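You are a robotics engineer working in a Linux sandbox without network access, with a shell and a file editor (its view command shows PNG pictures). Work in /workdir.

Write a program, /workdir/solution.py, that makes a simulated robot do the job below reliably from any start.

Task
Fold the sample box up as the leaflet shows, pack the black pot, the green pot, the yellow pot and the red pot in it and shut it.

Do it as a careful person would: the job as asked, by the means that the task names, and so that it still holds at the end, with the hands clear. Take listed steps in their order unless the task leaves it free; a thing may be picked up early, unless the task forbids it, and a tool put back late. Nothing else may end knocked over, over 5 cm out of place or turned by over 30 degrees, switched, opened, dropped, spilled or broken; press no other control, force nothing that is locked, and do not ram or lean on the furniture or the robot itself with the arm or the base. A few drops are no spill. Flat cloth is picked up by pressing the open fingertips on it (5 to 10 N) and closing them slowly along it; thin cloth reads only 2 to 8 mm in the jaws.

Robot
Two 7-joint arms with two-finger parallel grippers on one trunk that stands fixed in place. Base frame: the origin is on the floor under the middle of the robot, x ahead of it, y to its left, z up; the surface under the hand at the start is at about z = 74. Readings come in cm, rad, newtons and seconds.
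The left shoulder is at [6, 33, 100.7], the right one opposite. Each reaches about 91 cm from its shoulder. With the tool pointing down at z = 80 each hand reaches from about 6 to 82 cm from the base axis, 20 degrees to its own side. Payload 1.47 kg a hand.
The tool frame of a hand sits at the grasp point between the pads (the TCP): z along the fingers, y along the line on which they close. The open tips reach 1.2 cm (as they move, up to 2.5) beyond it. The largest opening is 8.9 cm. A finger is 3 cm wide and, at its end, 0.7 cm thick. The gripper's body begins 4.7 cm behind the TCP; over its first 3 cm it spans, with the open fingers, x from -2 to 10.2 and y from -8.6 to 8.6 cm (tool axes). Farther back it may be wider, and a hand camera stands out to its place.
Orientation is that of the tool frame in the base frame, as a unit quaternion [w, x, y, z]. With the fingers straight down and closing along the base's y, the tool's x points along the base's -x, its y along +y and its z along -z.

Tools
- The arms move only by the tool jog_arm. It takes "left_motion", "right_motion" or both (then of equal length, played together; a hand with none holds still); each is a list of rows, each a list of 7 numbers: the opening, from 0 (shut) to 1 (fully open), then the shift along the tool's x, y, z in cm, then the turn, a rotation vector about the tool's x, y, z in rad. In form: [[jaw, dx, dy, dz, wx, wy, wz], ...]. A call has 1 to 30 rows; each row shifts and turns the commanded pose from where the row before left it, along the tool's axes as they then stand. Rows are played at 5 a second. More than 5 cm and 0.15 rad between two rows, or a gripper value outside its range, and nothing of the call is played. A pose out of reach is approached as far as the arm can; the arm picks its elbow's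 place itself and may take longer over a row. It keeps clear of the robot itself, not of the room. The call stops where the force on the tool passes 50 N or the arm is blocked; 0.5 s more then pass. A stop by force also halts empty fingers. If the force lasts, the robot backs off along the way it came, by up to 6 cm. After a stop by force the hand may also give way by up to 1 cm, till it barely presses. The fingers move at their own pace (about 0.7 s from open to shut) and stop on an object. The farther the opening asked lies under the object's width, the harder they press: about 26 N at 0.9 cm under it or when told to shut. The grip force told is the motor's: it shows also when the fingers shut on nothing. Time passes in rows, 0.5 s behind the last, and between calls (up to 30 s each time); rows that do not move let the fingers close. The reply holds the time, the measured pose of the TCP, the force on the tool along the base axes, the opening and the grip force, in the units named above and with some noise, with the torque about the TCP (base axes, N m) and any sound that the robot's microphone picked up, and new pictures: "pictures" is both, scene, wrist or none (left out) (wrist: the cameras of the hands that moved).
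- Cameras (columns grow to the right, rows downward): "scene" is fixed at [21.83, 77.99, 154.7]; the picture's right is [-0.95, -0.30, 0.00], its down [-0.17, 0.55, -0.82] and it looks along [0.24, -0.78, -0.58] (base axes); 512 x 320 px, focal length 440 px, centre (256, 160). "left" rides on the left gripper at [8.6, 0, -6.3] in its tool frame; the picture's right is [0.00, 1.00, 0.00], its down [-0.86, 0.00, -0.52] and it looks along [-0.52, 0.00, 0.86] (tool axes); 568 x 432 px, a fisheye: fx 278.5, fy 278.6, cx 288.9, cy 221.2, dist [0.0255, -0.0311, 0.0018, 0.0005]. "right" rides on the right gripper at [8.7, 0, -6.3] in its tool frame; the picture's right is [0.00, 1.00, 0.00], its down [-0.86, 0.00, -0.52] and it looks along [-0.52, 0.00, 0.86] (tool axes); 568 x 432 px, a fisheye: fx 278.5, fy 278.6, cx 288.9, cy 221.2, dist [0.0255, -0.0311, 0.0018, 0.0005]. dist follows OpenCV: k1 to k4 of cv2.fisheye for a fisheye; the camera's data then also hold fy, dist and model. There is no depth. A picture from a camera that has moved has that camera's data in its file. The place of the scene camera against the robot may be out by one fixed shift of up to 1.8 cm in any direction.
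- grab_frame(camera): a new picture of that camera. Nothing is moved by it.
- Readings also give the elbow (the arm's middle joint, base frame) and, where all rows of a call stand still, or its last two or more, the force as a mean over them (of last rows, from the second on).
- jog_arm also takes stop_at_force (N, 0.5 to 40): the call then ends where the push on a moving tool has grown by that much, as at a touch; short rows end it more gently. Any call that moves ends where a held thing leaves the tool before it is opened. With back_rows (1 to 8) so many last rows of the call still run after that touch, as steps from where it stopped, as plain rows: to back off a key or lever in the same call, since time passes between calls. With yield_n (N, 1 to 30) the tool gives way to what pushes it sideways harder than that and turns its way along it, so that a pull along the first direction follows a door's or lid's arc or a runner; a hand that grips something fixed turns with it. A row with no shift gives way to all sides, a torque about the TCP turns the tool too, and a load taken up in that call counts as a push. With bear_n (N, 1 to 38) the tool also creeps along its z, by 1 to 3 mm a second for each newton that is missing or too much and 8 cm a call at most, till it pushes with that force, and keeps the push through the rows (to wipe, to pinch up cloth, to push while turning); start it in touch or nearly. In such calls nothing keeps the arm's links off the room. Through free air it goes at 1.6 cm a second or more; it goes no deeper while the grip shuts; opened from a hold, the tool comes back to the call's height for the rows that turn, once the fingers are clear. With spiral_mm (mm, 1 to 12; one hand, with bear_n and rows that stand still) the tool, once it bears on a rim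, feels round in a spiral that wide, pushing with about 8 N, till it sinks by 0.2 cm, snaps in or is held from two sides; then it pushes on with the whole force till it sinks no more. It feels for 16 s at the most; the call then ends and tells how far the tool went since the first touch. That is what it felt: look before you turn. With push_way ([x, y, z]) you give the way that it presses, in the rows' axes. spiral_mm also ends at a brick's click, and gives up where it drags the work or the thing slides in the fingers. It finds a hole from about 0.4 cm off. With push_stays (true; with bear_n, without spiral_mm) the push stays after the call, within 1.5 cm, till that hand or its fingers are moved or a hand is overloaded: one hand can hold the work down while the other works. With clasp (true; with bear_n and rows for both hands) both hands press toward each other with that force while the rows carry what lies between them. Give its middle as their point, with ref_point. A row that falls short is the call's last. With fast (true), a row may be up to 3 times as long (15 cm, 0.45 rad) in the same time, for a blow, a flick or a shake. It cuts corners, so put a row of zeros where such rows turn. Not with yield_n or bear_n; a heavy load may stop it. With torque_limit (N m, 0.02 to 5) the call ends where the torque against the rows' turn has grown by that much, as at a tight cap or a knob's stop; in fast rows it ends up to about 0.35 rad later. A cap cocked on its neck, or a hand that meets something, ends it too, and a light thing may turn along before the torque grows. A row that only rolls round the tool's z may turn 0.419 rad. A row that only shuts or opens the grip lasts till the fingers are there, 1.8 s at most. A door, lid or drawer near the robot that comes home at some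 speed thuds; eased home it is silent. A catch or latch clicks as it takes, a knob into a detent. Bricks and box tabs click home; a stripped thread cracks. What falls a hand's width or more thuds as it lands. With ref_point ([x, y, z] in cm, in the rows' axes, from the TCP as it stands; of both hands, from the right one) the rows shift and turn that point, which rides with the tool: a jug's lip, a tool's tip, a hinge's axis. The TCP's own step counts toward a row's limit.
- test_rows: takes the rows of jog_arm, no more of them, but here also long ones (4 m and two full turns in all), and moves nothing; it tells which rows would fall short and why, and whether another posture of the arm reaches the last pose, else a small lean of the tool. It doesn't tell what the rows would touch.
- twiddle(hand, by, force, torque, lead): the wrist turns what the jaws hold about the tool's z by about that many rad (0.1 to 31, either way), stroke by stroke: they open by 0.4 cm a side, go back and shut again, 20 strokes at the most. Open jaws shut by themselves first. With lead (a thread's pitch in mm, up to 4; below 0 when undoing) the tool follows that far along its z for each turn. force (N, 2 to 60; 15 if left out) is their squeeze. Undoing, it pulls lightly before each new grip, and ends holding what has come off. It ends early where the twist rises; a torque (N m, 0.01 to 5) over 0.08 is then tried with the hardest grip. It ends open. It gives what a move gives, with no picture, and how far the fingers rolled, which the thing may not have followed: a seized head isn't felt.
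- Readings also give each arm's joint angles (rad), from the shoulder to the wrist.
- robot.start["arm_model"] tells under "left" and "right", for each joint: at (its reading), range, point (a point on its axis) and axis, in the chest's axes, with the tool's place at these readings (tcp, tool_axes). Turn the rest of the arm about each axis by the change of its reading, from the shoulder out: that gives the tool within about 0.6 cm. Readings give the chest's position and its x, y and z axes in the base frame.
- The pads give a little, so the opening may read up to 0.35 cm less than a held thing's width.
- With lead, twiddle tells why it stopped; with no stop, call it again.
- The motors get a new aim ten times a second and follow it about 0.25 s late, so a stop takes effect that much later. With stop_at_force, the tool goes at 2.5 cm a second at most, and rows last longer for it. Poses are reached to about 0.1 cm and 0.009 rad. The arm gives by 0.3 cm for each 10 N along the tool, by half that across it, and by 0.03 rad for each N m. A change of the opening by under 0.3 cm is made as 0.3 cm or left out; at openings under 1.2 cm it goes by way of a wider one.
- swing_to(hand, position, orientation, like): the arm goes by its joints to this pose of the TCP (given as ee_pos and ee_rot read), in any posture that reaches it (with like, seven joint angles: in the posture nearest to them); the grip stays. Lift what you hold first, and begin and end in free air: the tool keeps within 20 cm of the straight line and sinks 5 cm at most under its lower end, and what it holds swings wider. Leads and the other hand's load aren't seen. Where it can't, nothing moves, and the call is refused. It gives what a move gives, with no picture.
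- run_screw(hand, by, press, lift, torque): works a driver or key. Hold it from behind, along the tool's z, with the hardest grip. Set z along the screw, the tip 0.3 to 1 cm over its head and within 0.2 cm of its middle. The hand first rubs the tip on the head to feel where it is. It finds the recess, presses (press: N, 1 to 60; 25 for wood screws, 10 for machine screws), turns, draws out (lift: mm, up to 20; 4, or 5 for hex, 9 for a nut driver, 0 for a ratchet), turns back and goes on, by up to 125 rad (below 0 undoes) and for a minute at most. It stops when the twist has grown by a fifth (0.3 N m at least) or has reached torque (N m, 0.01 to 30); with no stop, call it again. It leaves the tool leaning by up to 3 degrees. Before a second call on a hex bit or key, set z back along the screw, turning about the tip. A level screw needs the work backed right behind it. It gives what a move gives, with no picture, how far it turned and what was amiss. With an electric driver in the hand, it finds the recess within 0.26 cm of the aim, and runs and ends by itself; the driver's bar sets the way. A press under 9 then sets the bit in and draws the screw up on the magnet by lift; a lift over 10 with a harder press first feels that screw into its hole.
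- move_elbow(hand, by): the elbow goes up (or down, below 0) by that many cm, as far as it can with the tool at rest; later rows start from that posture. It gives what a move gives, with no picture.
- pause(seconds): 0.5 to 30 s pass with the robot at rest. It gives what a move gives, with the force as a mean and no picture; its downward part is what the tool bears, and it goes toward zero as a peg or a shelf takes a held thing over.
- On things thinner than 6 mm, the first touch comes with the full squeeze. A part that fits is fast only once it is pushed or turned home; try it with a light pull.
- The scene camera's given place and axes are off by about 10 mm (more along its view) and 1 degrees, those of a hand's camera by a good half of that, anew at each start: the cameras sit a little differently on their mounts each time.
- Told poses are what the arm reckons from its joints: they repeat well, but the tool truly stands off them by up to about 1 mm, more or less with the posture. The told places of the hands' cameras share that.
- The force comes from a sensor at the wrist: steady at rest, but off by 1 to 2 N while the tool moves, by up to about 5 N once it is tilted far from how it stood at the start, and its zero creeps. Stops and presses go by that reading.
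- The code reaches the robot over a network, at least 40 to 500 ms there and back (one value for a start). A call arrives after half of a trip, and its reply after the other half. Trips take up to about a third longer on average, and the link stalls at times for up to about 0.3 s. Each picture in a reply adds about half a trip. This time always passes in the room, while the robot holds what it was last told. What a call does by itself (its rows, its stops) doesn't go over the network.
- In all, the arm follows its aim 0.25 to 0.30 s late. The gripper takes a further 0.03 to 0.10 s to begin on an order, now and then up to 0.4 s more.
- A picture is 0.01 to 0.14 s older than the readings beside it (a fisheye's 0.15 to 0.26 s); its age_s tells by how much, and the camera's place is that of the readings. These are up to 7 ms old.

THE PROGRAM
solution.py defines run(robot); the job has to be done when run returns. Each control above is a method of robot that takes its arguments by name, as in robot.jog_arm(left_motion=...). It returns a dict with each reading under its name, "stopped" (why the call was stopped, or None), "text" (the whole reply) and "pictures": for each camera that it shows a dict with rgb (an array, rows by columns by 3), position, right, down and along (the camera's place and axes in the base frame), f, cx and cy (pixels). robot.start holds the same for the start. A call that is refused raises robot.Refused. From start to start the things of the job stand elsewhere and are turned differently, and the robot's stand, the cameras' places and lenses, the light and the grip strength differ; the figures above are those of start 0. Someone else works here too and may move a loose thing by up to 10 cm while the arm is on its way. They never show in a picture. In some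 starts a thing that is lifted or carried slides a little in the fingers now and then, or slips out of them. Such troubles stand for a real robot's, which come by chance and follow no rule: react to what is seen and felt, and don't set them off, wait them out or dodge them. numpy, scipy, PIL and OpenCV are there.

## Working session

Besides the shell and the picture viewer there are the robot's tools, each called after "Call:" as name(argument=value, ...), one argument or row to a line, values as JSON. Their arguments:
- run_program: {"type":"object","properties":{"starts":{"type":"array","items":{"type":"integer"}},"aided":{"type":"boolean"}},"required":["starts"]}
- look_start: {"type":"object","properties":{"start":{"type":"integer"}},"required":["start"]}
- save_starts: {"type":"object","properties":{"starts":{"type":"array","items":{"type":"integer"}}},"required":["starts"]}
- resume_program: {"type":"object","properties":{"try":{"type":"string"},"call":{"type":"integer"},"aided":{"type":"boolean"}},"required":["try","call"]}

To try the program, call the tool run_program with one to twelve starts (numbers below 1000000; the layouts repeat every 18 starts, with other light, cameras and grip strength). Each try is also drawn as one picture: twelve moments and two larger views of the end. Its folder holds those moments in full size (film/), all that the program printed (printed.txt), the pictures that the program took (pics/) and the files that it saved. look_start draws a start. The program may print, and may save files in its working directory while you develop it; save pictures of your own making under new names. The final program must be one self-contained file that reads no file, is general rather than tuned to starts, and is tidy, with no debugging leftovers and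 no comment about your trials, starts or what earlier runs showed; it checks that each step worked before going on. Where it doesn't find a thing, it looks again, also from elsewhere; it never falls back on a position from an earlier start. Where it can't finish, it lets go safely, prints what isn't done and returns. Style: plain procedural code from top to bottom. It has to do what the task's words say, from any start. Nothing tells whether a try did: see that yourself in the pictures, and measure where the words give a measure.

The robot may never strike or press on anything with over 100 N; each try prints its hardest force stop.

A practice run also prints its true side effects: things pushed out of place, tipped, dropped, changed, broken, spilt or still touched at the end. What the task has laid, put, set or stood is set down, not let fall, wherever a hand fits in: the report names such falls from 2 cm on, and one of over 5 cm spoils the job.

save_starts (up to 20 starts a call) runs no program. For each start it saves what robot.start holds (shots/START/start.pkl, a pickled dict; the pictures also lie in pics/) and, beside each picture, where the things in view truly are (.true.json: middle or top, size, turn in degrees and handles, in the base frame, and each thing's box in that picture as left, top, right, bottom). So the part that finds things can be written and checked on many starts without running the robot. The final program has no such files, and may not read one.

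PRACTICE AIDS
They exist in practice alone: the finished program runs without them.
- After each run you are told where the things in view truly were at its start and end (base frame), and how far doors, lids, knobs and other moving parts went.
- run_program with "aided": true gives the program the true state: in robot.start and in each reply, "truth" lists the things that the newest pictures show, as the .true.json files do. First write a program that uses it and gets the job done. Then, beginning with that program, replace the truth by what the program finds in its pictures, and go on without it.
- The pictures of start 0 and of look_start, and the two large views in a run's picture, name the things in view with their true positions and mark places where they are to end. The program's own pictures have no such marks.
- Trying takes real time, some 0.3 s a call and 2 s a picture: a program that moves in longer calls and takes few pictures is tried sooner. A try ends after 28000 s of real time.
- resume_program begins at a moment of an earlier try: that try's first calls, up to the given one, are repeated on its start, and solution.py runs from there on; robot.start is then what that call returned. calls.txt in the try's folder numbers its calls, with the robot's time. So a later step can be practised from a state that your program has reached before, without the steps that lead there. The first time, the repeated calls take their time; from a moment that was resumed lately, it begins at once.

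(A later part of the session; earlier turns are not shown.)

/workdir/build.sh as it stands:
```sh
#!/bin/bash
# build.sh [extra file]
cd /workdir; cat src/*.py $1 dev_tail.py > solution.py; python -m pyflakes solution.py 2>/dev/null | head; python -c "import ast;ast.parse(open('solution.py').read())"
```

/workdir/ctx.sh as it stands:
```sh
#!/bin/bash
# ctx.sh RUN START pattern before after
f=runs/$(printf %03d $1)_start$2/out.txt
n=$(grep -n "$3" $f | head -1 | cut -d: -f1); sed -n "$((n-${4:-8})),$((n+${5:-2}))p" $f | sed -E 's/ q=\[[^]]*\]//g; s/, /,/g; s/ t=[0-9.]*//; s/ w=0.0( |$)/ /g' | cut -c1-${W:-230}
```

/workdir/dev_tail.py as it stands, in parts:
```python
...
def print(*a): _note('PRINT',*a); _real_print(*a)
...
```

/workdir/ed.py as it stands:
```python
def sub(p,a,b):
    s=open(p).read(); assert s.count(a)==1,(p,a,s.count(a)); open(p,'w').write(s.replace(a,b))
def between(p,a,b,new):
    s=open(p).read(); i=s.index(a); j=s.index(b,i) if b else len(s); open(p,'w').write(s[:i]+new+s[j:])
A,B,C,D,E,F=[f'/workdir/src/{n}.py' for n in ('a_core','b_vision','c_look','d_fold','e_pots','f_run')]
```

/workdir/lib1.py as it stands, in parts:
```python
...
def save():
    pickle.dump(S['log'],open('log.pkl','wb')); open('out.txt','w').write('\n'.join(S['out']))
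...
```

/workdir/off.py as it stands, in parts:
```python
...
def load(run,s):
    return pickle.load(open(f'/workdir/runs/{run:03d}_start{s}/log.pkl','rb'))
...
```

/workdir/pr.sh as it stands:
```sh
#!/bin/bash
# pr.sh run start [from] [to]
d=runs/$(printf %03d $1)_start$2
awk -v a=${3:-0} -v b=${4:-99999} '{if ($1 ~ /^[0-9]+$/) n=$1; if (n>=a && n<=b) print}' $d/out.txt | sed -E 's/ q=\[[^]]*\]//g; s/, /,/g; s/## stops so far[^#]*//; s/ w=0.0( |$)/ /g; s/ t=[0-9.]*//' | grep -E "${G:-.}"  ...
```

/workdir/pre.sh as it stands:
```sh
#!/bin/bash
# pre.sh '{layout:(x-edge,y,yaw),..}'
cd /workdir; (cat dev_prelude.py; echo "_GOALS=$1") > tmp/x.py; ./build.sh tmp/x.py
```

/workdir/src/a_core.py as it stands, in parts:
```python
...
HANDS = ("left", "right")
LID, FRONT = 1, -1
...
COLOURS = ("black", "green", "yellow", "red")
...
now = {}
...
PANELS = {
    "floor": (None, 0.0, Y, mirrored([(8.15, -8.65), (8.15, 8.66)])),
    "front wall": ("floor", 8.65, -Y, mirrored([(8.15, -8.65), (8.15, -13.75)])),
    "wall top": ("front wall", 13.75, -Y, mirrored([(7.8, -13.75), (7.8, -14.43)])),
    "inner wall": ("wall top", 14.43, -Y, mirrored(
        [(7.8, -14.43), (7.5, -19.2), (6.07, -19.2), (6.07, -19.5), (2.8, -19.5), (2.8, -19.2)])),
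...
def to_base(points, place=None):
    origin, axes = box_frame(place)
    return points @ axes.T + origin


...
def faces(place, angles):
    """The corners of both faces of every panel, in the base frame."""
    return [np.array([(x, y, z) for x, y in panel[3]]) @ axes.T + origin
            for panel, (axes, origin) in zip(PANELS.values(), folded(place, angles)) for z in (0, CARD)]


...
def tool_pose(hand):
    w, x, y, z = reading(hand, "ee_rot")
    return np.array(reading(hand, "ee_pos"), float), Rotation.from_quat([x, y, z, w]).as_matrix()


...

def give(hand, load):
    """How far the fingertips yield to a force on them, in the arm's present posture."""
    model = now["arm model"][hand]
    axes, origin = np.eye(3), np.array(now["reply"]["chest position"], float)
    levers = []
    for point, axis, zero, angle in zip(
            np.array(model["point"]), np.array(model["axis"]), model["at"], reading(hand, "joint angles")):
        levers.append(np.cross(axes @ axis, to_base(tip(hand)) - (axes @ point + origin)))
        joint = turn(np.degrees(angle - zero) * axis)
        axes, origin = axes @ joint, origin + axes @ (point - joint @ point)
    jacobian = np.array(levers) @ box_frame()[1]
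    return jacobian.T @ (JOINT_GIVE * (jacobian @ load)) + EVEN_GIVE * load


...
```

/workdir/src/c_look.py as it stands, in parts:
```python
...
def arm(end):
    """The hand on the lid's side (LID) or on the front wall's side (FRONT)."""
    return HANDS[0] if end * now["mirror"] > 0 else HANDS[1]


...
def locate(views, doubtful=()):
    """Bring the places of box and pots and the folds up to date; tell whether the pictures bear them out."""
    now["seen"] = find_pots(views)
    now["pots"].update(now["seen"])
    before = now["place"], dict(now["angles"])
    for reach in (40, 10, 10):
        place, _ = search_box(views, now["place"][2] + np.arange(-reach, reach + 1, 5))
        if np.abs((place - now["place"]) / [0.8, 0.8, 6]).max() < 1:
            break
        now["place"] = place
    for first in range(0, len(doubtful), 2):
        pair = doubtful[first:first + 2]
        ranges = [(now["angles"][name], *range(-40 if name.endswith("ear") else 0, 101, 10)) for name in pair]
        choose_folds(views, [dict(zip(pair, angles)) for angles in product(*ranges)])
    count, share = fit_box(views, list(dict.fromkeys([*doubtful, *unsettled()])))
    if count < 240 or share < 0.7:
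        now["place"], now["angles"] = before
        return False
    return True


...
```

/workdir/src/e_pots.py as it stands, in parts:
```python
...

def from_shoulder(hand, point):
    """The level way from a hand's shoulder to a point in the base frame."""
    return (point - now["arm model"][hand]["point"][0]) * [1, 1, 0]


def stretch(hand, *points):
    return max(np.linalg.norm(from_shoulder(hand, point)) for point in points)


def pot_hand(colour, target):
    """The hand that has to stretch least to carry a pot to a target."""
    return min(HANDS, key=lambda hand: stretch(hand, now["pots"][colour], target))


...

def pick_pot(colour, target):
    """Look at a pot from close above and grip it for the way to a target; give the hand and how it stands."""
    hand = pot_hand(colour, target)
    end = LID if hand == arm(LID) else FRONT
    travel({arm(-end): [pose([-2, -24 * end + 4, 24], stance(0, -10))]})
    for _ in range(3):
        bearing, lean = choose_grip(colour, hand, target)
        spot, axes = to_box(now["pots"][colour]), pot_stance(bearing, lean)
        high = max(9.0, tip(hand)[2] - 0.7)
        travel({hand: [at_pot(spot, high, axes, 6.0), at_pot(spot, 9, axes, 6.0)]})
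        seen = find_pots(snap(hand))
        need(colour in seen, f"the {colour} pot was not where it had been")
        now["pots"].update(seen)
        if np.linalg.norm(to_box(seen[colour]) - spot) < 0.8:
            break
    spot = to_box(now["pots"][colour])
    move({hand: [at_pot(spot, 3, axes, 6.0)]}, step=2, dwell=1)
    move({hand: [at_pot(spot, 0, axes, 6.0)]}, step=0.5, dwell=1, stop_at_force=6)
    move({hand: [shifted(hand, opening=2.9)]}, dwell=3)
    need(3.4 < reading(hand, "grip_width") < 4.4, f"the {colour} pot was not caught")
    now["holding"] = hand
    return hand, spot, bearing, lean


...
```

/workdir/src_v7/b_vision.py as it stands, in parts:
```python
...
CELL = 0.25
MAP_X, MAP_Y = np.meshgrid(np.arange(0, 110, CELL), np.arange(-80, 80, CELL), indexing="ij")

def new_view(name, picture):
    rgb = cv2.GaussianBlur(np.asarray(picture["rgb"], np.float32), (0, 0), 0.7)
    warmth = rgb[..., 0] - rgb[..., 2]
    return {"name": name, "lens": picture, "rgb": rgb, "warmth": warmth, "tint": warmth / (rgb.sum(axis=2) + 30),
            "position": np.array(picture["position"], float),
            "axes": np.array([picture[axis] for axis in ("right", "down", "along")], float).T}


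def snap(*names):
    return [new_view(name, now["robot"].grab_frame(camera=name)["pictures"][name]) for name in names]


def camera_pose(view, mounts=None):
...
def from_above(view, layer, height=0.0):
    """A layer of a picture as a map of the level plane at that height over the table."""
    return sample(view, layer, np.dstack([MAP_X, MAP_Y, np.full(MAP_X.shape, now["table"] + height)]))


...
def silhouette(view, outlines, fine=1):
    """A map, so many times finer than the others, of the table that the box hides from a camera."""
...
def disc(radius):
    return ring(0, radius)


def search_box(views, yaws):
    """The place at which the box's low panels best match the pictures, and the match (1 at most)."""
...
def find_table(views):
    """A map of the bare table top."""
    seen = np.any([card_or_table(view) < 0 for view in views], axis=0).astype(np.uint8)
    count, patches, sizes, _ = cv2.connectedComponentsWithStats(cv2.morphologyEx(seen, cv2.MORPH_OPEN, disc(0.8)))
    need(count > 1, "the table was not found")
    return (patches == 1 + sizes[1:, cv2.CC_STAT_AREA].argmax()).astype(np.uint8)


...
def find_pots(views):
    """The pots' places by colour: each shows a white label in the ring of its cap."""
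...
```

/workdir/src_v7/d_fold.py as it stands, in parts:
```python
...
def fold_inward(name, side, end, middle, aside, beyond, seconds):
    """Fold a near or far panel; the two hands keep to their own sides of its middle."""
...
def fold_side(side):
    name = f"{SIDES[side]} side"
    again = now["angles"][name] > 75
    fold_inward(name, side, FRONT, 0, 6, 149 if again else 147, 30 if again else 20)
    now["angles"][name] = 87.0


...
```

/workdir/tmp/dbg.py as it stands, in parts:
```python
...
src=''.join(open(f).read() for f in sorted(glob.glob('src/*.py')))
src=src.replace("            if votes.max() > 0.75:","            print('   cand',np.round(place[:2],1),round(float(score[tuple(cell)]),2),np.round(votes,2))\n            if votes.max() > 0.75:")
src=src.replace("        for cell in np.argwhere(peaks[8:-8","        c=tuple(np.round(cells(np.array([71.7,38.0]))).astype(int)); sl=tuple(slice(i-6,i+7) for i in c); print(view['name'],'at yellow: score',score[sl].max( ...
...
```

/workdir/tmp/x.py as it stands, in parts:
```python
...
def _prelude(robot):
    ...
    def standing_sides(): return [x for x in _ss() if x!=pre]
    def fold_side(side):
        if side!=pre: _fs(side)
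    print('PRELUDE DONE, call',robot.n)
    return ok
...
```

```bash
cd /workdir && echo ---410; G='FIT|PRINT|REFUSED|STOP|reach' W=200 ./pr.sh 81 410; echo ---earlier layout 14; for d in runs/078_start374 runs/072_start*  runs/075_start* runs/071_start*; do s=${d##*start}; if [ $((s%18)) = 14 ]; then echo $d; grep FIT $d/out.txt | head -8 | cut -c1-60; fi; done; echo ---406; G='FIT|PRINT|REFUSED|STOP' W=200 ./pr.sh 81 406 60; echo ---404; W=420 ./ctx.sh 81 404 'fold_side: a pose' 3 0
```

```text
---410
14 attempt.survey.feel_table | r tip=[-0.11,-3.96,0.26] e=[-0.1,-0.0,3.3] F=[-0.4,0.0,0.6] STOP stopped in row 13 (right hand): the force on the tool changed by as much as was asked; the commanded pos
   FIT [50.58,-0.37,38.8] 560 0.99  5.9s {'left': [0.28,0.39,0.79,0.29,0.37,-0.12],'right': [0.32,-0.53,0.29,0.16,0.27,0.08]}
   FIT [50.53,-0.4,38.81] 241 0.98  0.3s 
   FIT [50.56,-0.33,38.83] 233 0.96  0.3s 
   FIT [50.55,-0.33,38.76] 200 1.0  0.4s 
   FIT [50.59,-0.34,38.84] 214 1.0  0.3s 
   FIT [50.5,-0.37,38.73] 212 0.93  0.3s 
   FIT [50.54,-0.38,38.93] 164 1.0  0.4s 
---earlier layout 14
runs/078_start374
   FIT [50.74, -0.42, 39.11] 950 1.0  5.4s {'left': [0.11, -
   FIT [50.71, -0.35, 39.18] 365 1.0  0.3s 
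   FIT [50.78, -0.28, 39.13] 329 1.0  0.4s 
   FIT [50.81, -0.27, 39.15] 329 1.0  1.7s 
   FIT [50.87, -0.3, 39.57] 391 0.99 ns=87 nfe=-14 nbe=-12 0
   FIT [51.0, -0.2, 39.54] 345 1.0 ns=86 nfe=-14 nbe=-13 0.5
   FIT [49.43, -5.93, 0.47] 474 1.0 ns=86 nfe=-14 nbe=-12 0.
   FIT [49.3, -5.94, 0.18] 545 1.0 ns=87 nfe=-13 nbe=-12 fs=
runs/075_start320
   FIT [50.59, -0.43, 38.99] 934 1.0  4.2s {'left': [-0.33, 
   FIT [50.57, -0.36, 39.05] 336 0.94  0.4s 
   FIT [50.6, -0.35, 39.08] 310 0.96  0.3s 
   FIT [50.62, -0.35, 39.12] 310 0.97  0.3s 
   FIT [50.73, -0.24, 39.39] 338 0.91 ns=86 nfe=-11 nbe=-10 
   FIT [50.82, -0.26, 39.44] 320 0.98 ns=84 nfe=-11 nbe=-11 
   FIT [49.36, -5.91, 0.52] 444 0.99 ns=85 nfe=-11 nbe=-9 0.
   FIT [49.22, -5.94, 0.1] 487 0.95 ns=86 nfe=-10 nbe=-10 fs
runs/075_start338
   FIT [50.59, -0.56, 39.1] 923 1.0  2.7s {'left': [0.13, -0
   FIT [50.54, -0.55, 39.14] 367 1.0  1.1s 
   FIT [50.62, -0.56, 39.13] 320 0.98  0.3s 
   FIT [50.64, -0.55, 39.15] 325 1.0  0.3s 
   FIT [50.77, -0.5, 39.55] 361 0.98 ns=86 nfe=-10 nbe=-5 0.
   FIT [50.87, -0.52, 39.54] 332 0.99 ns=84 nfe=-11 nbe=-4 0
   FIT [49.21, -5.94, 0.36] 445 0.99 ns=84 nfe=-10 nbe=-5 0.
   FIT [49.02, -5.92, 0.03] 528 0.99 ns=86 nfe=-9 nbe=-9 fs=
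---406
   FIT [39.78,-19.08,36.41] 278 1.0 ns=85 nfe=-9 nbe=-8 0.5s 
   FIT [39.79,-19.1,36.35] 211 0.99 ns=85 nfe=-10 nbe=-8 0.4s 
PRINT PRELUDE (40.0,-19,36) [ 39.8 -19.1  36.4] {'green': [67.0,17.0],'black': [67.0,26.0],'red': [66.0,-12.0],'yellow': [66.0,-1.0]}
PRINT PRELUDE DONE,call 70
PRINT survey: the blank was not found
PRINT survey: the blank was not found
PRINT Gave up: the blank was not found
PRINT Not done: find blank,fold walls,fold lid,pack pots,shut box
---404
158 hold_down.come_down.travel | l tip=[1.73,5.97,10.21] e=[-1.4,5.6,1.0] F=[0.0,0.4,-0.4] ## left hand out of reach,approached as far as the arm can: row 11 (row 11: the arm is stretched; short by 2.0 cm and 0.035 rad)
159 hold_down.come_down.travel | l tip=[1.73,5.86,10.31] e=[-1.5,5.5,1.1] F=[0.2,-0.1,0.0] ## left hand out of reach,approached as far as the arm can: row 1 (row 1: the arm is stretched; short by 2.9 cm and 0.052 rad)
160 hold_down.come_down.travel | l tip=[1.71,5.78,10.33] e=[-1.5,5.5,1.2] F=[0.3,0.1,-0.6] ## left hand out of reach,approached as far as the arm can: row 1 (row 1: the arm is stretched; short by 2.9 cm and 0.052 rad)
PRINT fold_side: a pose was out of reach
```

```bash
cd /workdir && python3 - <<'EOF'
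import glob
from PIL import Image
f=sorted(glob.glob('runs/081_start410/pics/*.png'))[-12:]
im=Image.new('RGB',(6*290,2*220))
for i,p in enumerate(f): im.paste(Image.open(p).resize((290,220)),((i//2)*290,(i%2)*220))
im.save('tmp/c.png')
EOF
```

```text
(no output)
```

View /workdir/tmp/c.png

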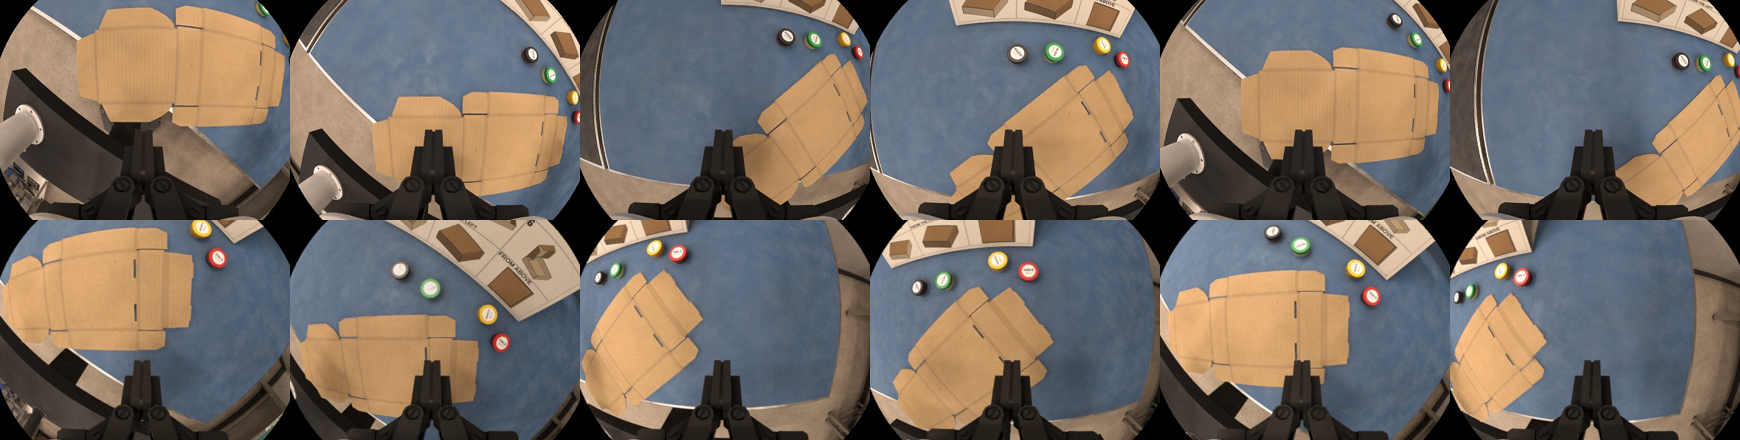

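```bash
cd /workdir && cat > t30.py <<'EOF'
# tint of table and card per start and camera
import pickle,sys,numpy as np,glob,os
from multiprocessing import Pool
exec(''.join(open(f).read() for f in sorted(glob.glob('src/*.py'))))
def one(d):
    try: L=pickle.load(open(d+'/log.pkl','rb'))
    except Exception: return []
    G=[l for l in L if l['name']=='grab_frame']
    st=[l for l in G if 'bare table' in l['now']]
    if not st or 'survey' not in G[0]['tag']: return []
    now.clear(); now.update(st[0]['now']); out=[]
    for cam in HANDS:
        T=[];Cc=[];B=[]
        for l in [l for l in G[:8] if l['kw']['camera']==cam]:
            v=new_view(cam,l['r']['pictures'][cam]); t=from_above(v,'tint'); s=from_above(v,'rgb').sum(2)
            sil=silhouette(v,faces(now['place'],dict.fromkeys(PANELS,0.)))
            ins=(cv2.erode(sil,disc(1))>0)&(s>120); ar=(cv2.dilate(sil,disc(4))>0)&(cv2.dilate(sil,disc(1))==0)&(MAP_X>now['edge']+3)&(s>90)
            T+=list(t[ar]);Cc+=list(t[ins]);B+=list(s[ar])
        out.append((np.median(T),np.percentile(T,80),np.median(Cc),np.percentile(Cc,20),np.median(B),d[5:],cam))
    return out
if __name__=='__main__':
    ds=[d for r in sys.argv[1:] for d in sorted(glob.glob(f'runs/{int(r):03d}_start*'))]
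    R=sorted(sum(Pool(4).map(one,ds),[]))
    print(len(R),'table median, table p80, card median, card p20, table brightness')
    for r in R[:4]+R[len(R)//2:len(R)//2+1]+R[-10:]: print(np.round(r[:5],3),*r[5:])
    A=np.array([r[:5] for r in R]); print('mean',A.mean(0).round(3),'sd',A.std(0).round(3),'min',A.min(0).round(3),'corr',np.corrcoef(A[:,0],A[:,2])[0,1].round(2), 'gap min/mean',(A[:,2]-A[:,0]).min().round(3),(A[:,2]-A[:,0]).mean().round(3))
EOF
nproc; time python3 t30.py 71 72 75 76 78 79 81; grep -n "0\.0[679]\|tint\|warmth" src/*.py
```

```text
2
140 table median, table p80, card median, card p20, table brightness
[-2.06000e-01 -1.99000e-01  7.50000e-02  7.20000e-02  3.52259e+02] 081_start406 right
[-1.96000e-01 -1.84000e-01  9.60000e-02  9.20000e-02  3.52368e+02] 081_start399 left
[-1.90000e-01 -1.83000e-01  9.40000e-02  9.00000e-02  3.28323e+02] 075_start325 right
[-1.88000e-01 -1.76000e-01  9.80000e-02  9.50000e-02  3.91689e+02] 078_start376 left
[-1.45000e-01 -1.36000e-01  1.45000e-01  1.41000e-01  3.55179e+02] 079_start395 right
[-1.1100e-01 -1.0000e-01  1.8600e-01  1.8300e-01  2.9881e+02] 079_start394 left
[-1.10000e-01 -1.03000e-01  1.74000e-01  1.70000e-01  3.39296e+02] 072_start312 right
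[-1.10000e-01 -1.00000e-01  1.68000e-01  1.64000e-01  2.96142e+02] 081_start404 right
[-1.09000e-01 -9.70000e-02  1.80000e-01  1.76000e-01  3.25994e+02] 075_start320 left
[-1.08000e-01 -9.50000e-02  1.75000e-01  1.71000e-01  3.74338e+02] 081_start404 left
[-1.08000e-01 -1.00000e-01  1.59000e-01  1.55000e-01  4.19869e+02] 078_start370 right
[-1.05000e-01 -9.70000e-02  1.67000e-01  1.63000e-01  3.83248e+02] 079_start382 right
[-9.90000e-02 -9.00000e-02  1.66000e-01  1.55000e-01  4.41804e+02] 072_start308 right
[-9.20000e-02 -8.10000e-02  2.00000e-01  1.96000e-01  3.08707e+02] 081_start410 left
[-8.00000e-02 -7.10000e-02  1.98000e-01  1.94000e-01  3.29454e+02] 081_start410 right
mean [-1.44000e-01 -1.34000e-01  1.41000e-01  1.37000e-01  3.52992e+02] sd [2.1000e-02 2.1000e-02 2.0000e-02 2.0000e-02 3.9232e+01] min [-2.06000e-01 -1.99000e-01  7.50000e-02  7.20000e-02  2.67487e+02] corr 0.94 gap min/mean 0.262 0.285
src/a_core.py:74:    "lid": ("back wall", 13.76, Y, mirrored([(7.85, 13.76), (7.85, 30.07)])),
src/a_core.py:75:    "flap": ("lid", 30.07, Y, mirrored([(7.3, 30.07), (6.1, 34.4)])),
src/b_vision.py:9:    warmth = rgb[..., 0] - rgb[..., 2]
src/b_vision.py:10:    return {"name": name, "lens": picture, "rgb": rgb, "warmth": warmth, "tint": warmth / (rgb.sum(axis=2) + 30),
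src/b_vision.py:50:    tint = from_above(view, "tint", height)
src/b_vision.py:51:    return (tint > 0.09).astype(np.float32) - (tint < -0.07)
src/b_vision.py:147:    warmth, tint = sample(view, "warmth", line), sample(view, "tint", line)
src/b_vision.py:148:    fall = warmth[:, 4:-8] - warmth[:, 8:-4]
src/b_vision.py:150:    fitting = (tint[:, :-12] > 0.06) & (tint[:, 12:] < -0.07) & outermost[:, None]
src/d_fold.py:51:        if abs(tip(hand)[2] - wanted) > 0.06:
src/d_fold.py:64:        change = 0.06 if stuck_on_table or wanted < top - 0.26 else -0.05
real	0m40.868s
user	0m45.058s
sys	0m14.338s
```

```bash
cd /workdir && cat > t31.py <<'EOF'
import pickle,sys,numpy as np,glob
exec(''.join(open(f).read() for f in sorted(glob.glob('src/*.py'))))
for d in ['081_start406','081_start410','081_start399','075_start325','079_start394','078_start363','078_start377','079_start381','078_start368']:
    L=pickle.load(open(f'runs/{d}/log.pkl','rb'))
    for cam in HANDS:
        P=[]
        for l in L:
            if l['name']=='grab_frame' and l['kw']['camera']==cam:
                rgb=cv2.GaussianBlur(np.asarray(l['r']['pictures'][cam]['rgb'],np.float32),(0,0),0.7); t=(rgb[...,0]-rgb[...,2])/(rgb.sum(2)+30)
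                P.append(np.percentile(t,[5,10,95]))
        P=np.array(P); print(d,cam[0],len(P),'p5 first/med/max',*np.round([P[0,0],np.median(P[:,0]),P[:,0].max()],3),'| p10',*np.round([P[0,1],np.median(P[:,1]),P[:,1].max()],3),'| p95',*np.round([P[0,2],np.median(P[:,2]),P[:,2].min()],3))
EOF
python3 t31.py
```

```text
081_start406 l 17 p5 first/med/max -0.189 -0.191 -0.184 | p10 -0.179 -0.185 -0.179 | p95 0.115 0.112 0.11
081_start406 r 17 p5 first/med/max -0.225 -0.224 -0.222 | p10 -0.219 -0.218 -0.214 | p95 0.074 0.081 0.074
081_start410 l 9 p5 first/med/max -0.1 -0.1 -0.097 | p10 -0.093 -0.094 -0.078 | p95 0.202 0.203 0.2
081_start410 r 9 p5 first/med/max -0.101 -0.106 -0.098 | p10 -0.094 -0.099 -0.093 | p95 0.2 0.203 0.198
081_start399 l 40 p5 first/med/max -0.203 -0.202 -0.196 | p10 -0.195 -0.195 -0.186 | p95 0.1 0.105 0.097
081_start399 r 38 p5 first/med/max -0.174 -0.185 -0.174 | p10 -0.167 -0.178 -0.166 | p95 0.124 0.135 0.047
075_start325 l 35 p5 first/med/max -0.163 -0.166 -0.16 | p10 -0.157 -0.161 -0.154 | p95 0.137 0.141 0.036
075_start325 r 32 p5 first/med/max -0.206 -0.213 -0.204 | p10 -0.198 -0.206 -0.198 | p95 0.098 0.102 0.098
079_start394 l 39 p5 first/med/max -0.118 -0.117 -0.113 | p10 -0.11 -0.111 -0.104 | p95 0.187 0.192 0.186
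079_start394 r 36 p5 first/med/max -0.169 -0.174 -0.165 | p10 -0.162 -0.167 -0.161 | p95 0.134 0.14 0.042
078_start363 l 28 p5 first/med/max -0.165 -0.164 -0.161 | p10 -0.158 -0.158 -0.154 | p95 0.136 0.144 0.136
078_start363 r 27 p5 first/med/max -0.143 -0.145 -0.137 | p10 -0.136 -0.138 -0.132 | p95 0.161 0.168 0.161
078_start377 l 40 p5 first/med/max -0.156 -0.158 -0.15 | p10 -0.15 -0.15 -0.144 | p95 0.135 0.149 0.135
078_start377 r 40 p5 first/med/max -0.169 -0.173 -0.162 | p10 -0.161 -0.165 -0.152 | p95 0.131 0.134 0.067
079_start381 l 48 p5 first/med/max -0.165 -0.168 -0.156 | p10 -0.157 -0.16 -0.15 | p95 0.135 0.144 0.135
079_start381 r 44 p5 first/med/max -0.176 -0.181 -0.166 | p10 -0.169 -0.172 -0.155 | p95 0.126 0.132 0.126
078_start368 l 29 p5 first/med/max -0.143 -0.145 -0.141 | p10 -0.134 -0.139 -0.134 | p95 0.158 0.166 0.158
078_start368 r 27 p5 first/med/max -0.14 -0.142 -0.137 | p10 -0.133 -0.134 -0.13 | p95 0.162 0.171 0.16
```

```bash
cd /workdir && python3 - <<'EOF'
exec(open('ed.py').read())
between(B,'def new_view(name, picture):','def snap(','''def new_view(name, picture):
    """A picture with its tint: about 0.14 on the card and -0.14 on the blue table, whatever the colour cast."""
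    rgb = cv2.GaussianBlur(np.asarray(picture["rgb"], np.float32), (0, 0), 0.7)
    warmth = rgb[..., 0] - rgb[..., 2]
    tint = warmth / (rgb.sum(axis=2) + 30)
    tint -= np.percentile(tint, 5) + 0.16
    return {"name": name, "lens": picture, "rgb": rgb, "warmth": warmth, "tint": tint,
            "position": np.array(picture["position"], float),
            "axes": np.array([picture[axis] for axis in ("right", "down", "along")], float).T}


''')
sub(C,'    if count < 240 or share < 0.7:','    if count < 150 or share < np.interp(count, [150, 240], [0.92, 0.7]):')
sub(D,'''    again = now["angles"][name] > 75
    fold_inward(name, side, FRONT, 0, 6,''','''    again = now["angles"][name] > 75
    end = LID if side < 0 and stretch(arm(LID), to_base(7 * X)) > 69 else FRONT
    fold_inward(name, side, end, 0, 6,''')
sub(D,'''def fold_side(side):
''','''def fold_side(side):
    """The front hand folds and the lid hand holds, unless the place to hold lies too far for it."""
''')
# move the two reach helpers up to the arms
s=open(E).read(); i=s.index('def from_shoulder'); j=s.index('def pot_hand'); block=s[i:j]
open(E,'w').write(s[:i]+s[j:])
sub(A,'def give(hand, load):',block+'def give(hand, load):')
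EOF
cat > t32.py <<'EOF'
# pot detection margins in close views and first lookouts
import pickle,sys,numpy as np,glob
from multiprocessing import Pool
src=''.join(open(f).read() for f in sorted(glob.glob('src/*.py')))
src=src.replace("            if votes.max() > 0.75:","            CAND.append((place,float(score[tuple(cell)]),votes,label[tuple(cell)]))\n            if votes.max() > 0.75:")
CAND=[]; exec(src)
def one(d):
    try: L=pickle.load(open(d+'/log.pkl','rb'))
    except Exception: return []
    out=[]
    for l in L:
        if l['name']=='grab_frame' and 'pick_pot' in l['tag']:
            now.clear(); now.update(l['now']); cam=l['kw']['camera']; v=new_view(cam,l['r']['pictures'][cam]); CAND.clear(); f=find_pots([v])
            P={t['name'].split()[0]:np.array(t['centre'][:2]) for t in l['r']['truth'] if t['name'].endswith(' pot')}
            if not P: continue
            tp=tool_pose(cam) if False else None
            c=min(P,key=lambda c:np.linalg.norm(P[c]-now['aim'][cam][0][:2]))
            m=[x for x in CAND if np.linalg.norm(x[0][:2]-P[c])<1.5]
            wrong=[k for k in f if k in P and np.linalg.norm(f[k][:2]-P[k])>2]+[k+'?' for k in f if k not in P]
            out.append((c,m[0][1] if m else 0,m[0][2][COLOURS.index(c)] if m else 0,m[0][3].max() if m else 0,np.linalg.norm(m[0][0][:2]-P[c]) if m else 9,d[5:],l['n'],wrong))
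    return out
if __name__=='__main__':
    ds=[d for r in sys.argv[1:] for d in sorted(glob.glob(f'runs/{int(r):03d}_start*'))]
    R=sum(Pool(2).map(one,ds),[])
    for c in COLOURS:
        Q=[r for r in R if r[0]==c]; A=np.array([r[1:5] for r in Q])
        print(c,len(Q),'score min/p5/med',np.percentile(A[:,0],[0,5,50]).round(2),'votes',np.percentile(A[:,1],[0,5,50]).round(2),'label max',np.percentile(A[:,2],[0,50,100]).round(0),'err',np.percentile(A[:,3],[50,100]).round(2))
        for r in sorted(Q,key=lambda r:min(r[1]/0.15/2,r[2]))[:3]: print('    ',np.round(r[1:5],2),*r[5:])
    print('wrong',[r[5:] for r in R if r[7]][:12])
EOF
time python3 t32.py 71 72 75 76 78 79 81
```

```text
black 106 score min/p5/med [0.39 0.42 0.47] votes [1. 1. 1.] label max [142. 208. 245.] err [0.12 0.44]
     [5.0000e-01 1.0000e+00 1.8355e+02 1.3000e-01] 071_start36 269 []
     [4.2000e-01 1.0000e+00 1.9861e+02 1.8000e-01] 071_start58 278 []
     [5.1000e-01 1.0000e+00 2.0333e+02 1.7000e-01] 071_start67 25 []
green 98 score min/p5/med [0.37 0.38 0.44] votes [0.98 1.   1.  ] label max [159. 216. 242.] err [0.13 0.41]
     [3.9000e-01 9.8000e-01 2.3739e+02 2.0000e-01] 072_start308 24 []
     [4.4000e-01 9.8000e-01 2.1909e+02 1.3000e-01] 072_start317 306 []
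     [4.2000e-01 9.8000e-01 2.3222e+02 2.2000e-01] 079_start382 337 []
yellow 91 score min/p5/med [0.35 0.36 0.42] votes [1. 1. 1.] label max [171. 218. 243.] err [0.13 0.32]
     [4.3000e-01 1.0000e+00 2.0672e+02 1.6000e-01] 071_start36 303 []
     [4.4000e-01 1.0000e+00 2.2076e+02 2.2000e-01] 071_start58 40 []
     [  0.43   1.   193.31   0.21] 071_start58 311 []
red 100 score min/p5/med [0.4  0.41 0.45] votes [1. 1. 1.] label max [172. 214. 241.] err [0.13 0.32]
     [4.8000e-01 1.0000e+00 1.9671e+02 1.5000e-01] 071_start36 25 []
     [4.4000e-01 1.0000e+00 1.8745e+02 1.4000e-01] 071_start36 320 []
     [4.8000e-01 1.0000e+00 1.9844e+02 1.6000e-01] 071_start58 24 []
wrong []
real	0m37.033s
user	0m47.217s
sys	0m7.515s
```

```bash
cd /workdir && cat > t33.py <<'EOF'
# perception under changed cameras
import pickle,sys,numpy as np,glob,copy
from multiprocessing import Pool
exec(''.join(open(f).read() for f in sorted(glob.glob('src/*.py'))))
cv2.setNumThreads(1)
rng=np.random.default_rng(0)
K={'same':lambda a:a,'warm':lambda a:a*[1.13,1,.88],'cold':lambda a:a*[.88,1,1.13],'green':lambda a:a*[.94,1.08,.94],'dim':lambda a:a*.6,'bright':lambda a:a*1.3,
   'blur':lambda a:cv2.GaussianBlur(a,(0,0),1.2),'grain':lambda a:a+rng.normal(0,9,a.shape),'pale':lambda a:.7*a+.3*a.mean(2,keepdims=True)}
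_fb=fit_box; LAST=[]
def fit_box(*a,**k):
    q=_fb(*a,**k); LAST[:]=q; return q
def one(job):
    d,k=job; L=pickle.load(open(f'runs/{d}/log.pkl','rb')); G=[l for l in L if l['name']=='grab_frame']
    def view(l):
        cam=l['kw']['camera']; p=dict(l['r']['pictures'][cam]); p['rgb']=np.clip(K[k](np.asarray(p['rgb'],np.float32)),0,255); return new_view(cam,p)
    now.clear(); now.update(copy.deepcopy(G[5]['now'])); V=[view(l) for l in G[:6]]
    keep=dict(now); now.update(copy.deepcopy(G[0]['now'])); pl,m=search_box(V[:2],range(-180,180,5)); now.update(keep)
    c,s=fit_box(V,calibrate=True); T=find_table(V); edge=MAP_X[np.argmax(T.sum(axis=1)*CELL>15),0]
    out=f'{d[4:]} {k:6s} match {m:.2f} survey {c} {s:.2f} edge {edge} pots {len(find_pots(V))} |'
    pairs=[(a,b) for a,b in zip(G[6:],G[7:]) if b['n']==a['n']+1 and 'pick' not in a['tag'] and 'survey' not in a['tag'] and a['kw']['camera']=='left']
    res=[]
    for a,b in pairs[:2]+pairs[2::max(1,len(pairs)//5)]+pairs[-1:]:
        now.clear(); now.update(copy.deepcopy(a['now'])); ok=locate([view(a),view(b)]); res.append(f"{LAST[0]}{'' if ok else '!'}/{len(now['seen'])}")
    return out+' '.join(res)
if __name__=='__main__':
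    for r in Pool(2).imap(one,[(d,k) for d in sys.argv[1:] for k in K]): print(r,flush=True)
EOF
time python3 t33.py 081_start410 078_start374 081_start399
```

```text
start410 same   match 0.61 survey 941 1.00 edge 34.75 pots 4 |364/2 330/4 336/4 332/4 348/4 292/4 292/4
start410 warm   match 0.61 survey 941 1.00 edge 34.5 pots 4 |359/2 332/4 338/4 334/4 341/4 293/4 293/4
start410 cold   match 0.61 survey 942 1.00 edge 34.75 pots 4 |365/2 333/4 337/4 333/4 349/4 291/4 291/4
start410 green  match 0.61 survey 941 1.00 edge 34.75 pots 4 |365/2 331/4 337/4 333/4 350/4 292/4 292/4
start410 dim    match 0.61 survey 940 1.00 edge 34.75 pots 4 |365/2 332/4 337/4 333/4 348/4 292/4 292/4
start410 bright match 0.61 survey 937 1.00 edge 34.75 pots 4 |361/2 318/4 312/4 332/4 325/4 249/4 249/4
start410 blur   match 0.60 survey 929 1.00 edge 34.75 pots 4 |363/2 329/4 332/4 329/4 345/4 283/4 283/4
start410 grain  match 0.60 survey 927 0.99 edge 34.75 pots 4 |360/2 316/4 327/4 323/4 334/4 288/4 282/4
start410 pale   match 0.24 survey 0 0.00 edge 33.25 pots 4 |0!/3 0!/4 0!/4 1!/4 0!/4 0!/4 0!/4
start374 same   match 0.64 survey 961 1.00 edge 35.0 pots 4 |367/2 330/4 329/4 550/0 468/0 408/4 439/4 408/0
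start374 warm   match 0.62 survey 962 1.00 edge 35.0 pots 4 |321/2 331/4 330/4 535/0 461/0 377/4 407/4 384/0
start374 cold   match 0.63 survey 956 1.00 edge 35.0 pots 4 |368/2 330/4 331/4 550/0 469/0 400/4 461/4 431/0
start374 green  match 0.63 survey 962 1.00 edge 35.0 pots 4 |368/2 330/4 330/4 553/0 468/0 401/4 427/4 401/0
start374 dim    match 0.63 survey 962 1.00 edge 35.0 pots 4 |368/2 330/4 330/4 551/0 468/0 409/4 421/4 395/0
start374 bright match 0.38 survey 784 1.00 edge 35.0 pots 4 |161/2 330/4 330/4 398/0 426/0 407/4 440/4 411/0
start374 blur   match 0.63 survey 951 1.00 edge 35.0 pots 4 |363/2 328/4 326/4 537/0 464/0 435/4 405/4 373/0
start374 grain  match 0.63 survey 952 1.00 edge 35.0 pots 4 |362/2 325/4 322/4 537/0 465/0 377/4 425/4 342/0
start374 pale   match 0.26 survey 0 0.00 edge 34.25 pots 4 |0!/2 0!/4 1!/4 106!/0 100!/0 122!/4 88!/1 41!/0
start399 same   match 0.70 survey 1264 1.00 edge 19.75 pots 4 |492/1 441/4 439/4 429/4 437/4 506/1 455/4 474/4 477/0
start399 warm   match 0.70 survey 1263 1.00 edge 19.75 pots 4 |492/1 441/4 439/4 429/4 436/4 503/1 431/4 466/4 482/0
start399 cold   match 0.70 survey 1264 1.00 edge 19.75 pots 4 |493/1 441/4 440/4 430/4 442/4 501/1 457/3 475/4 481/0
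start399 green  match 0.70 survey 1266 1.00 edge 19.75 pots 4 |493/1 441/4 440/4 430/4 441/4 505/1 446/4 473/4 473/0
start399 dim    match 0.70 survey 1264 1.00 edge 19.75 pots 4 |493/1 441/4 440/4 430/4 439/4 506/1 455/4 473/4 473/0
start399 bright match 0.61 survey 1227 1.00 edge 19.75 pots 4 |486/1 441/4 439/4 429/4 441/4 515/1 454/3 482/4 471/0
start399 blur   match 0.69 survey 1239 1.00 edge 19.75 pots 4 |489/1 435/4 436/4 415/4 424/4 507/1 449/4 475/4 471/0
start399 grain  match 0.69 survey 1252 0.99 edge 19.75 pots 4 |491/1 435/4 437/4 424/4 413/4 506/1 413/4 457/4 394/0
start399 pale   match 0.34 survey 18 0.90 edge 19.5 pots 4 |0!/1 60!/4 49!/4 99!/4 95!/4 115!/1 254/4 173/0 54!/0
real	2m47.818s
user	4m22.708s
sys	0m11.766s
```

```bash
cd /workdir && python3 - <<'EOF'
exec(open('ed.py').read())
sub(B,'''    tint -= np.percentile(tint, 5) + 0.16
''','''    bluest, warmest = np.percentile(tint, [5, 96])
    tint = 0.305 * (tint - bluest) / max(warmest - bluest, 0.2) - 0.16
''')
EOF
sed -i "s/for d in sys.argv\[1:\] for k in K\]/for d in sys.argv[1:] for k in ('same','warm','bright','grain','pale')]/" t33.py; python3 t33.py 081_start410 078_start374 081_start399 078_start363 078_start366; python3 t32.py 78 | grep -v '^  '
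```

```text
start410 same   match 0.61 survey 940 1.00 edge 34.75 pots 4 |364/2 332/4 336/4 332/4 348/4 292/4 292/4
start410 warm   match 0.61 survey 940 1.00 edge 34.5 pots 4 |359/2 332/4 337/4 333/4 341/4 291/4 291/4
start410 bright match 0.61 survey 935 1.00 edge 34.75 pots 4 |359/2 317/4 321/4 333/4 320/4 288/4 288/4
start410 grain  match 0.60 survey 931 0.99 edge 34.75 pots 4 |359/2 317/4 330/4 329/4 334/4 289/4 284/4
start410 pale   match 0.61 survey 940 1.00 edge 34.75 pots 4 |364/3 332/4 336/4 332/4 348/4 292/4 292/4
start374 same   match 0.64 survey 960 1.00 edge 35.0 pots 4 |366/2 330/4 329/4 550/0 468/0 401/4 427/4 402/0
start374 warm   match 0.64 survey 959 1.00 edge 35.0 pots 4 |365/2 331/4 329/4 534/0 460/0 380/4 405/4 397/0
start374 bright match 0.60 survey 948 1.00 edge 35.0 pots 4 |301/2 330/4 330/4 432/0 409/0 409/4 440/4 397/0
start374 grain  match 0.63 survey 948 0.99 edge 35.0 pots 4 |363/2 331/4 322/4 548/0 460/0 386/4 422/4 387/0
start374 pale   match 0.64 survey 960 1.00 edge 35.0 pots 4 |366/2 330/4 329/4 550/0 468/0 401/4 427/4 401/0
start399 same   match 0.70 survey 1266 1.00 edge 19.75 pots 4 |492/1 442/4 440/4 430/4 440/4 506/1 456/4 473/4 473/0
start399 warm   match 0.70 survey 1261 1.00 edge 19.75 pots 4 |492/1 441/4 439/4 429/4 437/4 503/1 439/4 467/4 480/0
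start399 bright match 0.69 survey 1248 1.00 edge 19.75 pots 4 |491/1 442/4 440/4 430/4 439/4 508/1 457/3 478/4 470/0
start399 grain  match 0.69 survey 1261 0.99 edge 19.75 pots 4 |491/1 438/4 437/4 422/4 423/4 517/1 416/4 455/4 389/0
start399 pale   match 0.70 survey 1266 1.00 edge 19.75 pots 4 |492/1 442/4 440/4 430/4 440/4 506/1 456/4 473/4 473/0
start363 same   match 0.71 survey 1231 1.00 edge 19.75 pots 4 |487/0 436/4 434/4 500/0 472/0 451/2 454/4 401/0
start363 warm   match 0.71 survey 1226 0.99 edge 19.75 pots 4 |487/0 437/4 435/4 492/0 462/0 449/2 422/4 382/0
start363 bright match 0.71 survey 1232 1.00 edge 19.75 pots 4 |483/0 436/4 434/4 499/0 473/0 451/2 447/4 400/0
start363 grain  match 0.70 survey 1231 1.00 edge 19.75 pots 4 |487/0 435/4 427/4 481/0 467/0 447/2 418/4 361/0
start363 pale   match 0.71 survey 1231 1.00 edge 19.75 pots 4 |487/0 436/4 434/4 500/0 472/0 451/1 454/4 401/0
start366 same   match 0.62 survey 1123 1.00 edge 29.75 pots 4 |436/0 540/0 549/0 476/0 492/0 434/4 425/4 362/0
start366 warm   match 0.61 survey 1118 1.00 edge 29.75 pots 4 |435/0 532/0 542/0 469/0 473/0 400/4 377/4 345/0
start366 bright match 0.61 survey 1122 1.00 edge 29.75 pots 4 |435/0 536/0 546/0 474/0 491/0 442/4 429/4 358/0
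start366 grain  match 0.60 survey 1102 0.99 edge 29.75 pots 4 |425/0 528/0 529/0 477/0 461/0 405/4 389/4 358/0
start366 pale   match 0.62 survey 1123 1.00 edge 29.75 pots 4 |436/0 540/0 549/0 476/0 492/0 434/4 425/4 362/0
black 17 score min/p5/med [0.43 0.43 0.47] votes [1. 1. 1.] label max [170. 205. 226.] err [0.12 0.32]
green 17 score min/p5/med [0.39 0.39 0.45] votes [1. 1. 1.] label max [179. 217. 238.] err [0.14 0.41]
yellow 14 score min/p5/med [0.36 0.37 0.41] votes [1. 1. 1.] label max [186. 213. 241.] err [0.18 0.32]
red 18 score min/p5/med [0.4  0.4  0.43] votes [1. 1. 1.] label max [175. 216. 237.] err [0.13 0.32]
wrong []
```

```bash
cd /workdir && awk 'length>120' src/*.py; ./pre.sh '{8:(19,-18,-30),10:(12,-19,36),2:(19,-20,-5),14:(13,12,-30)}'
```

```text
(no output)
```

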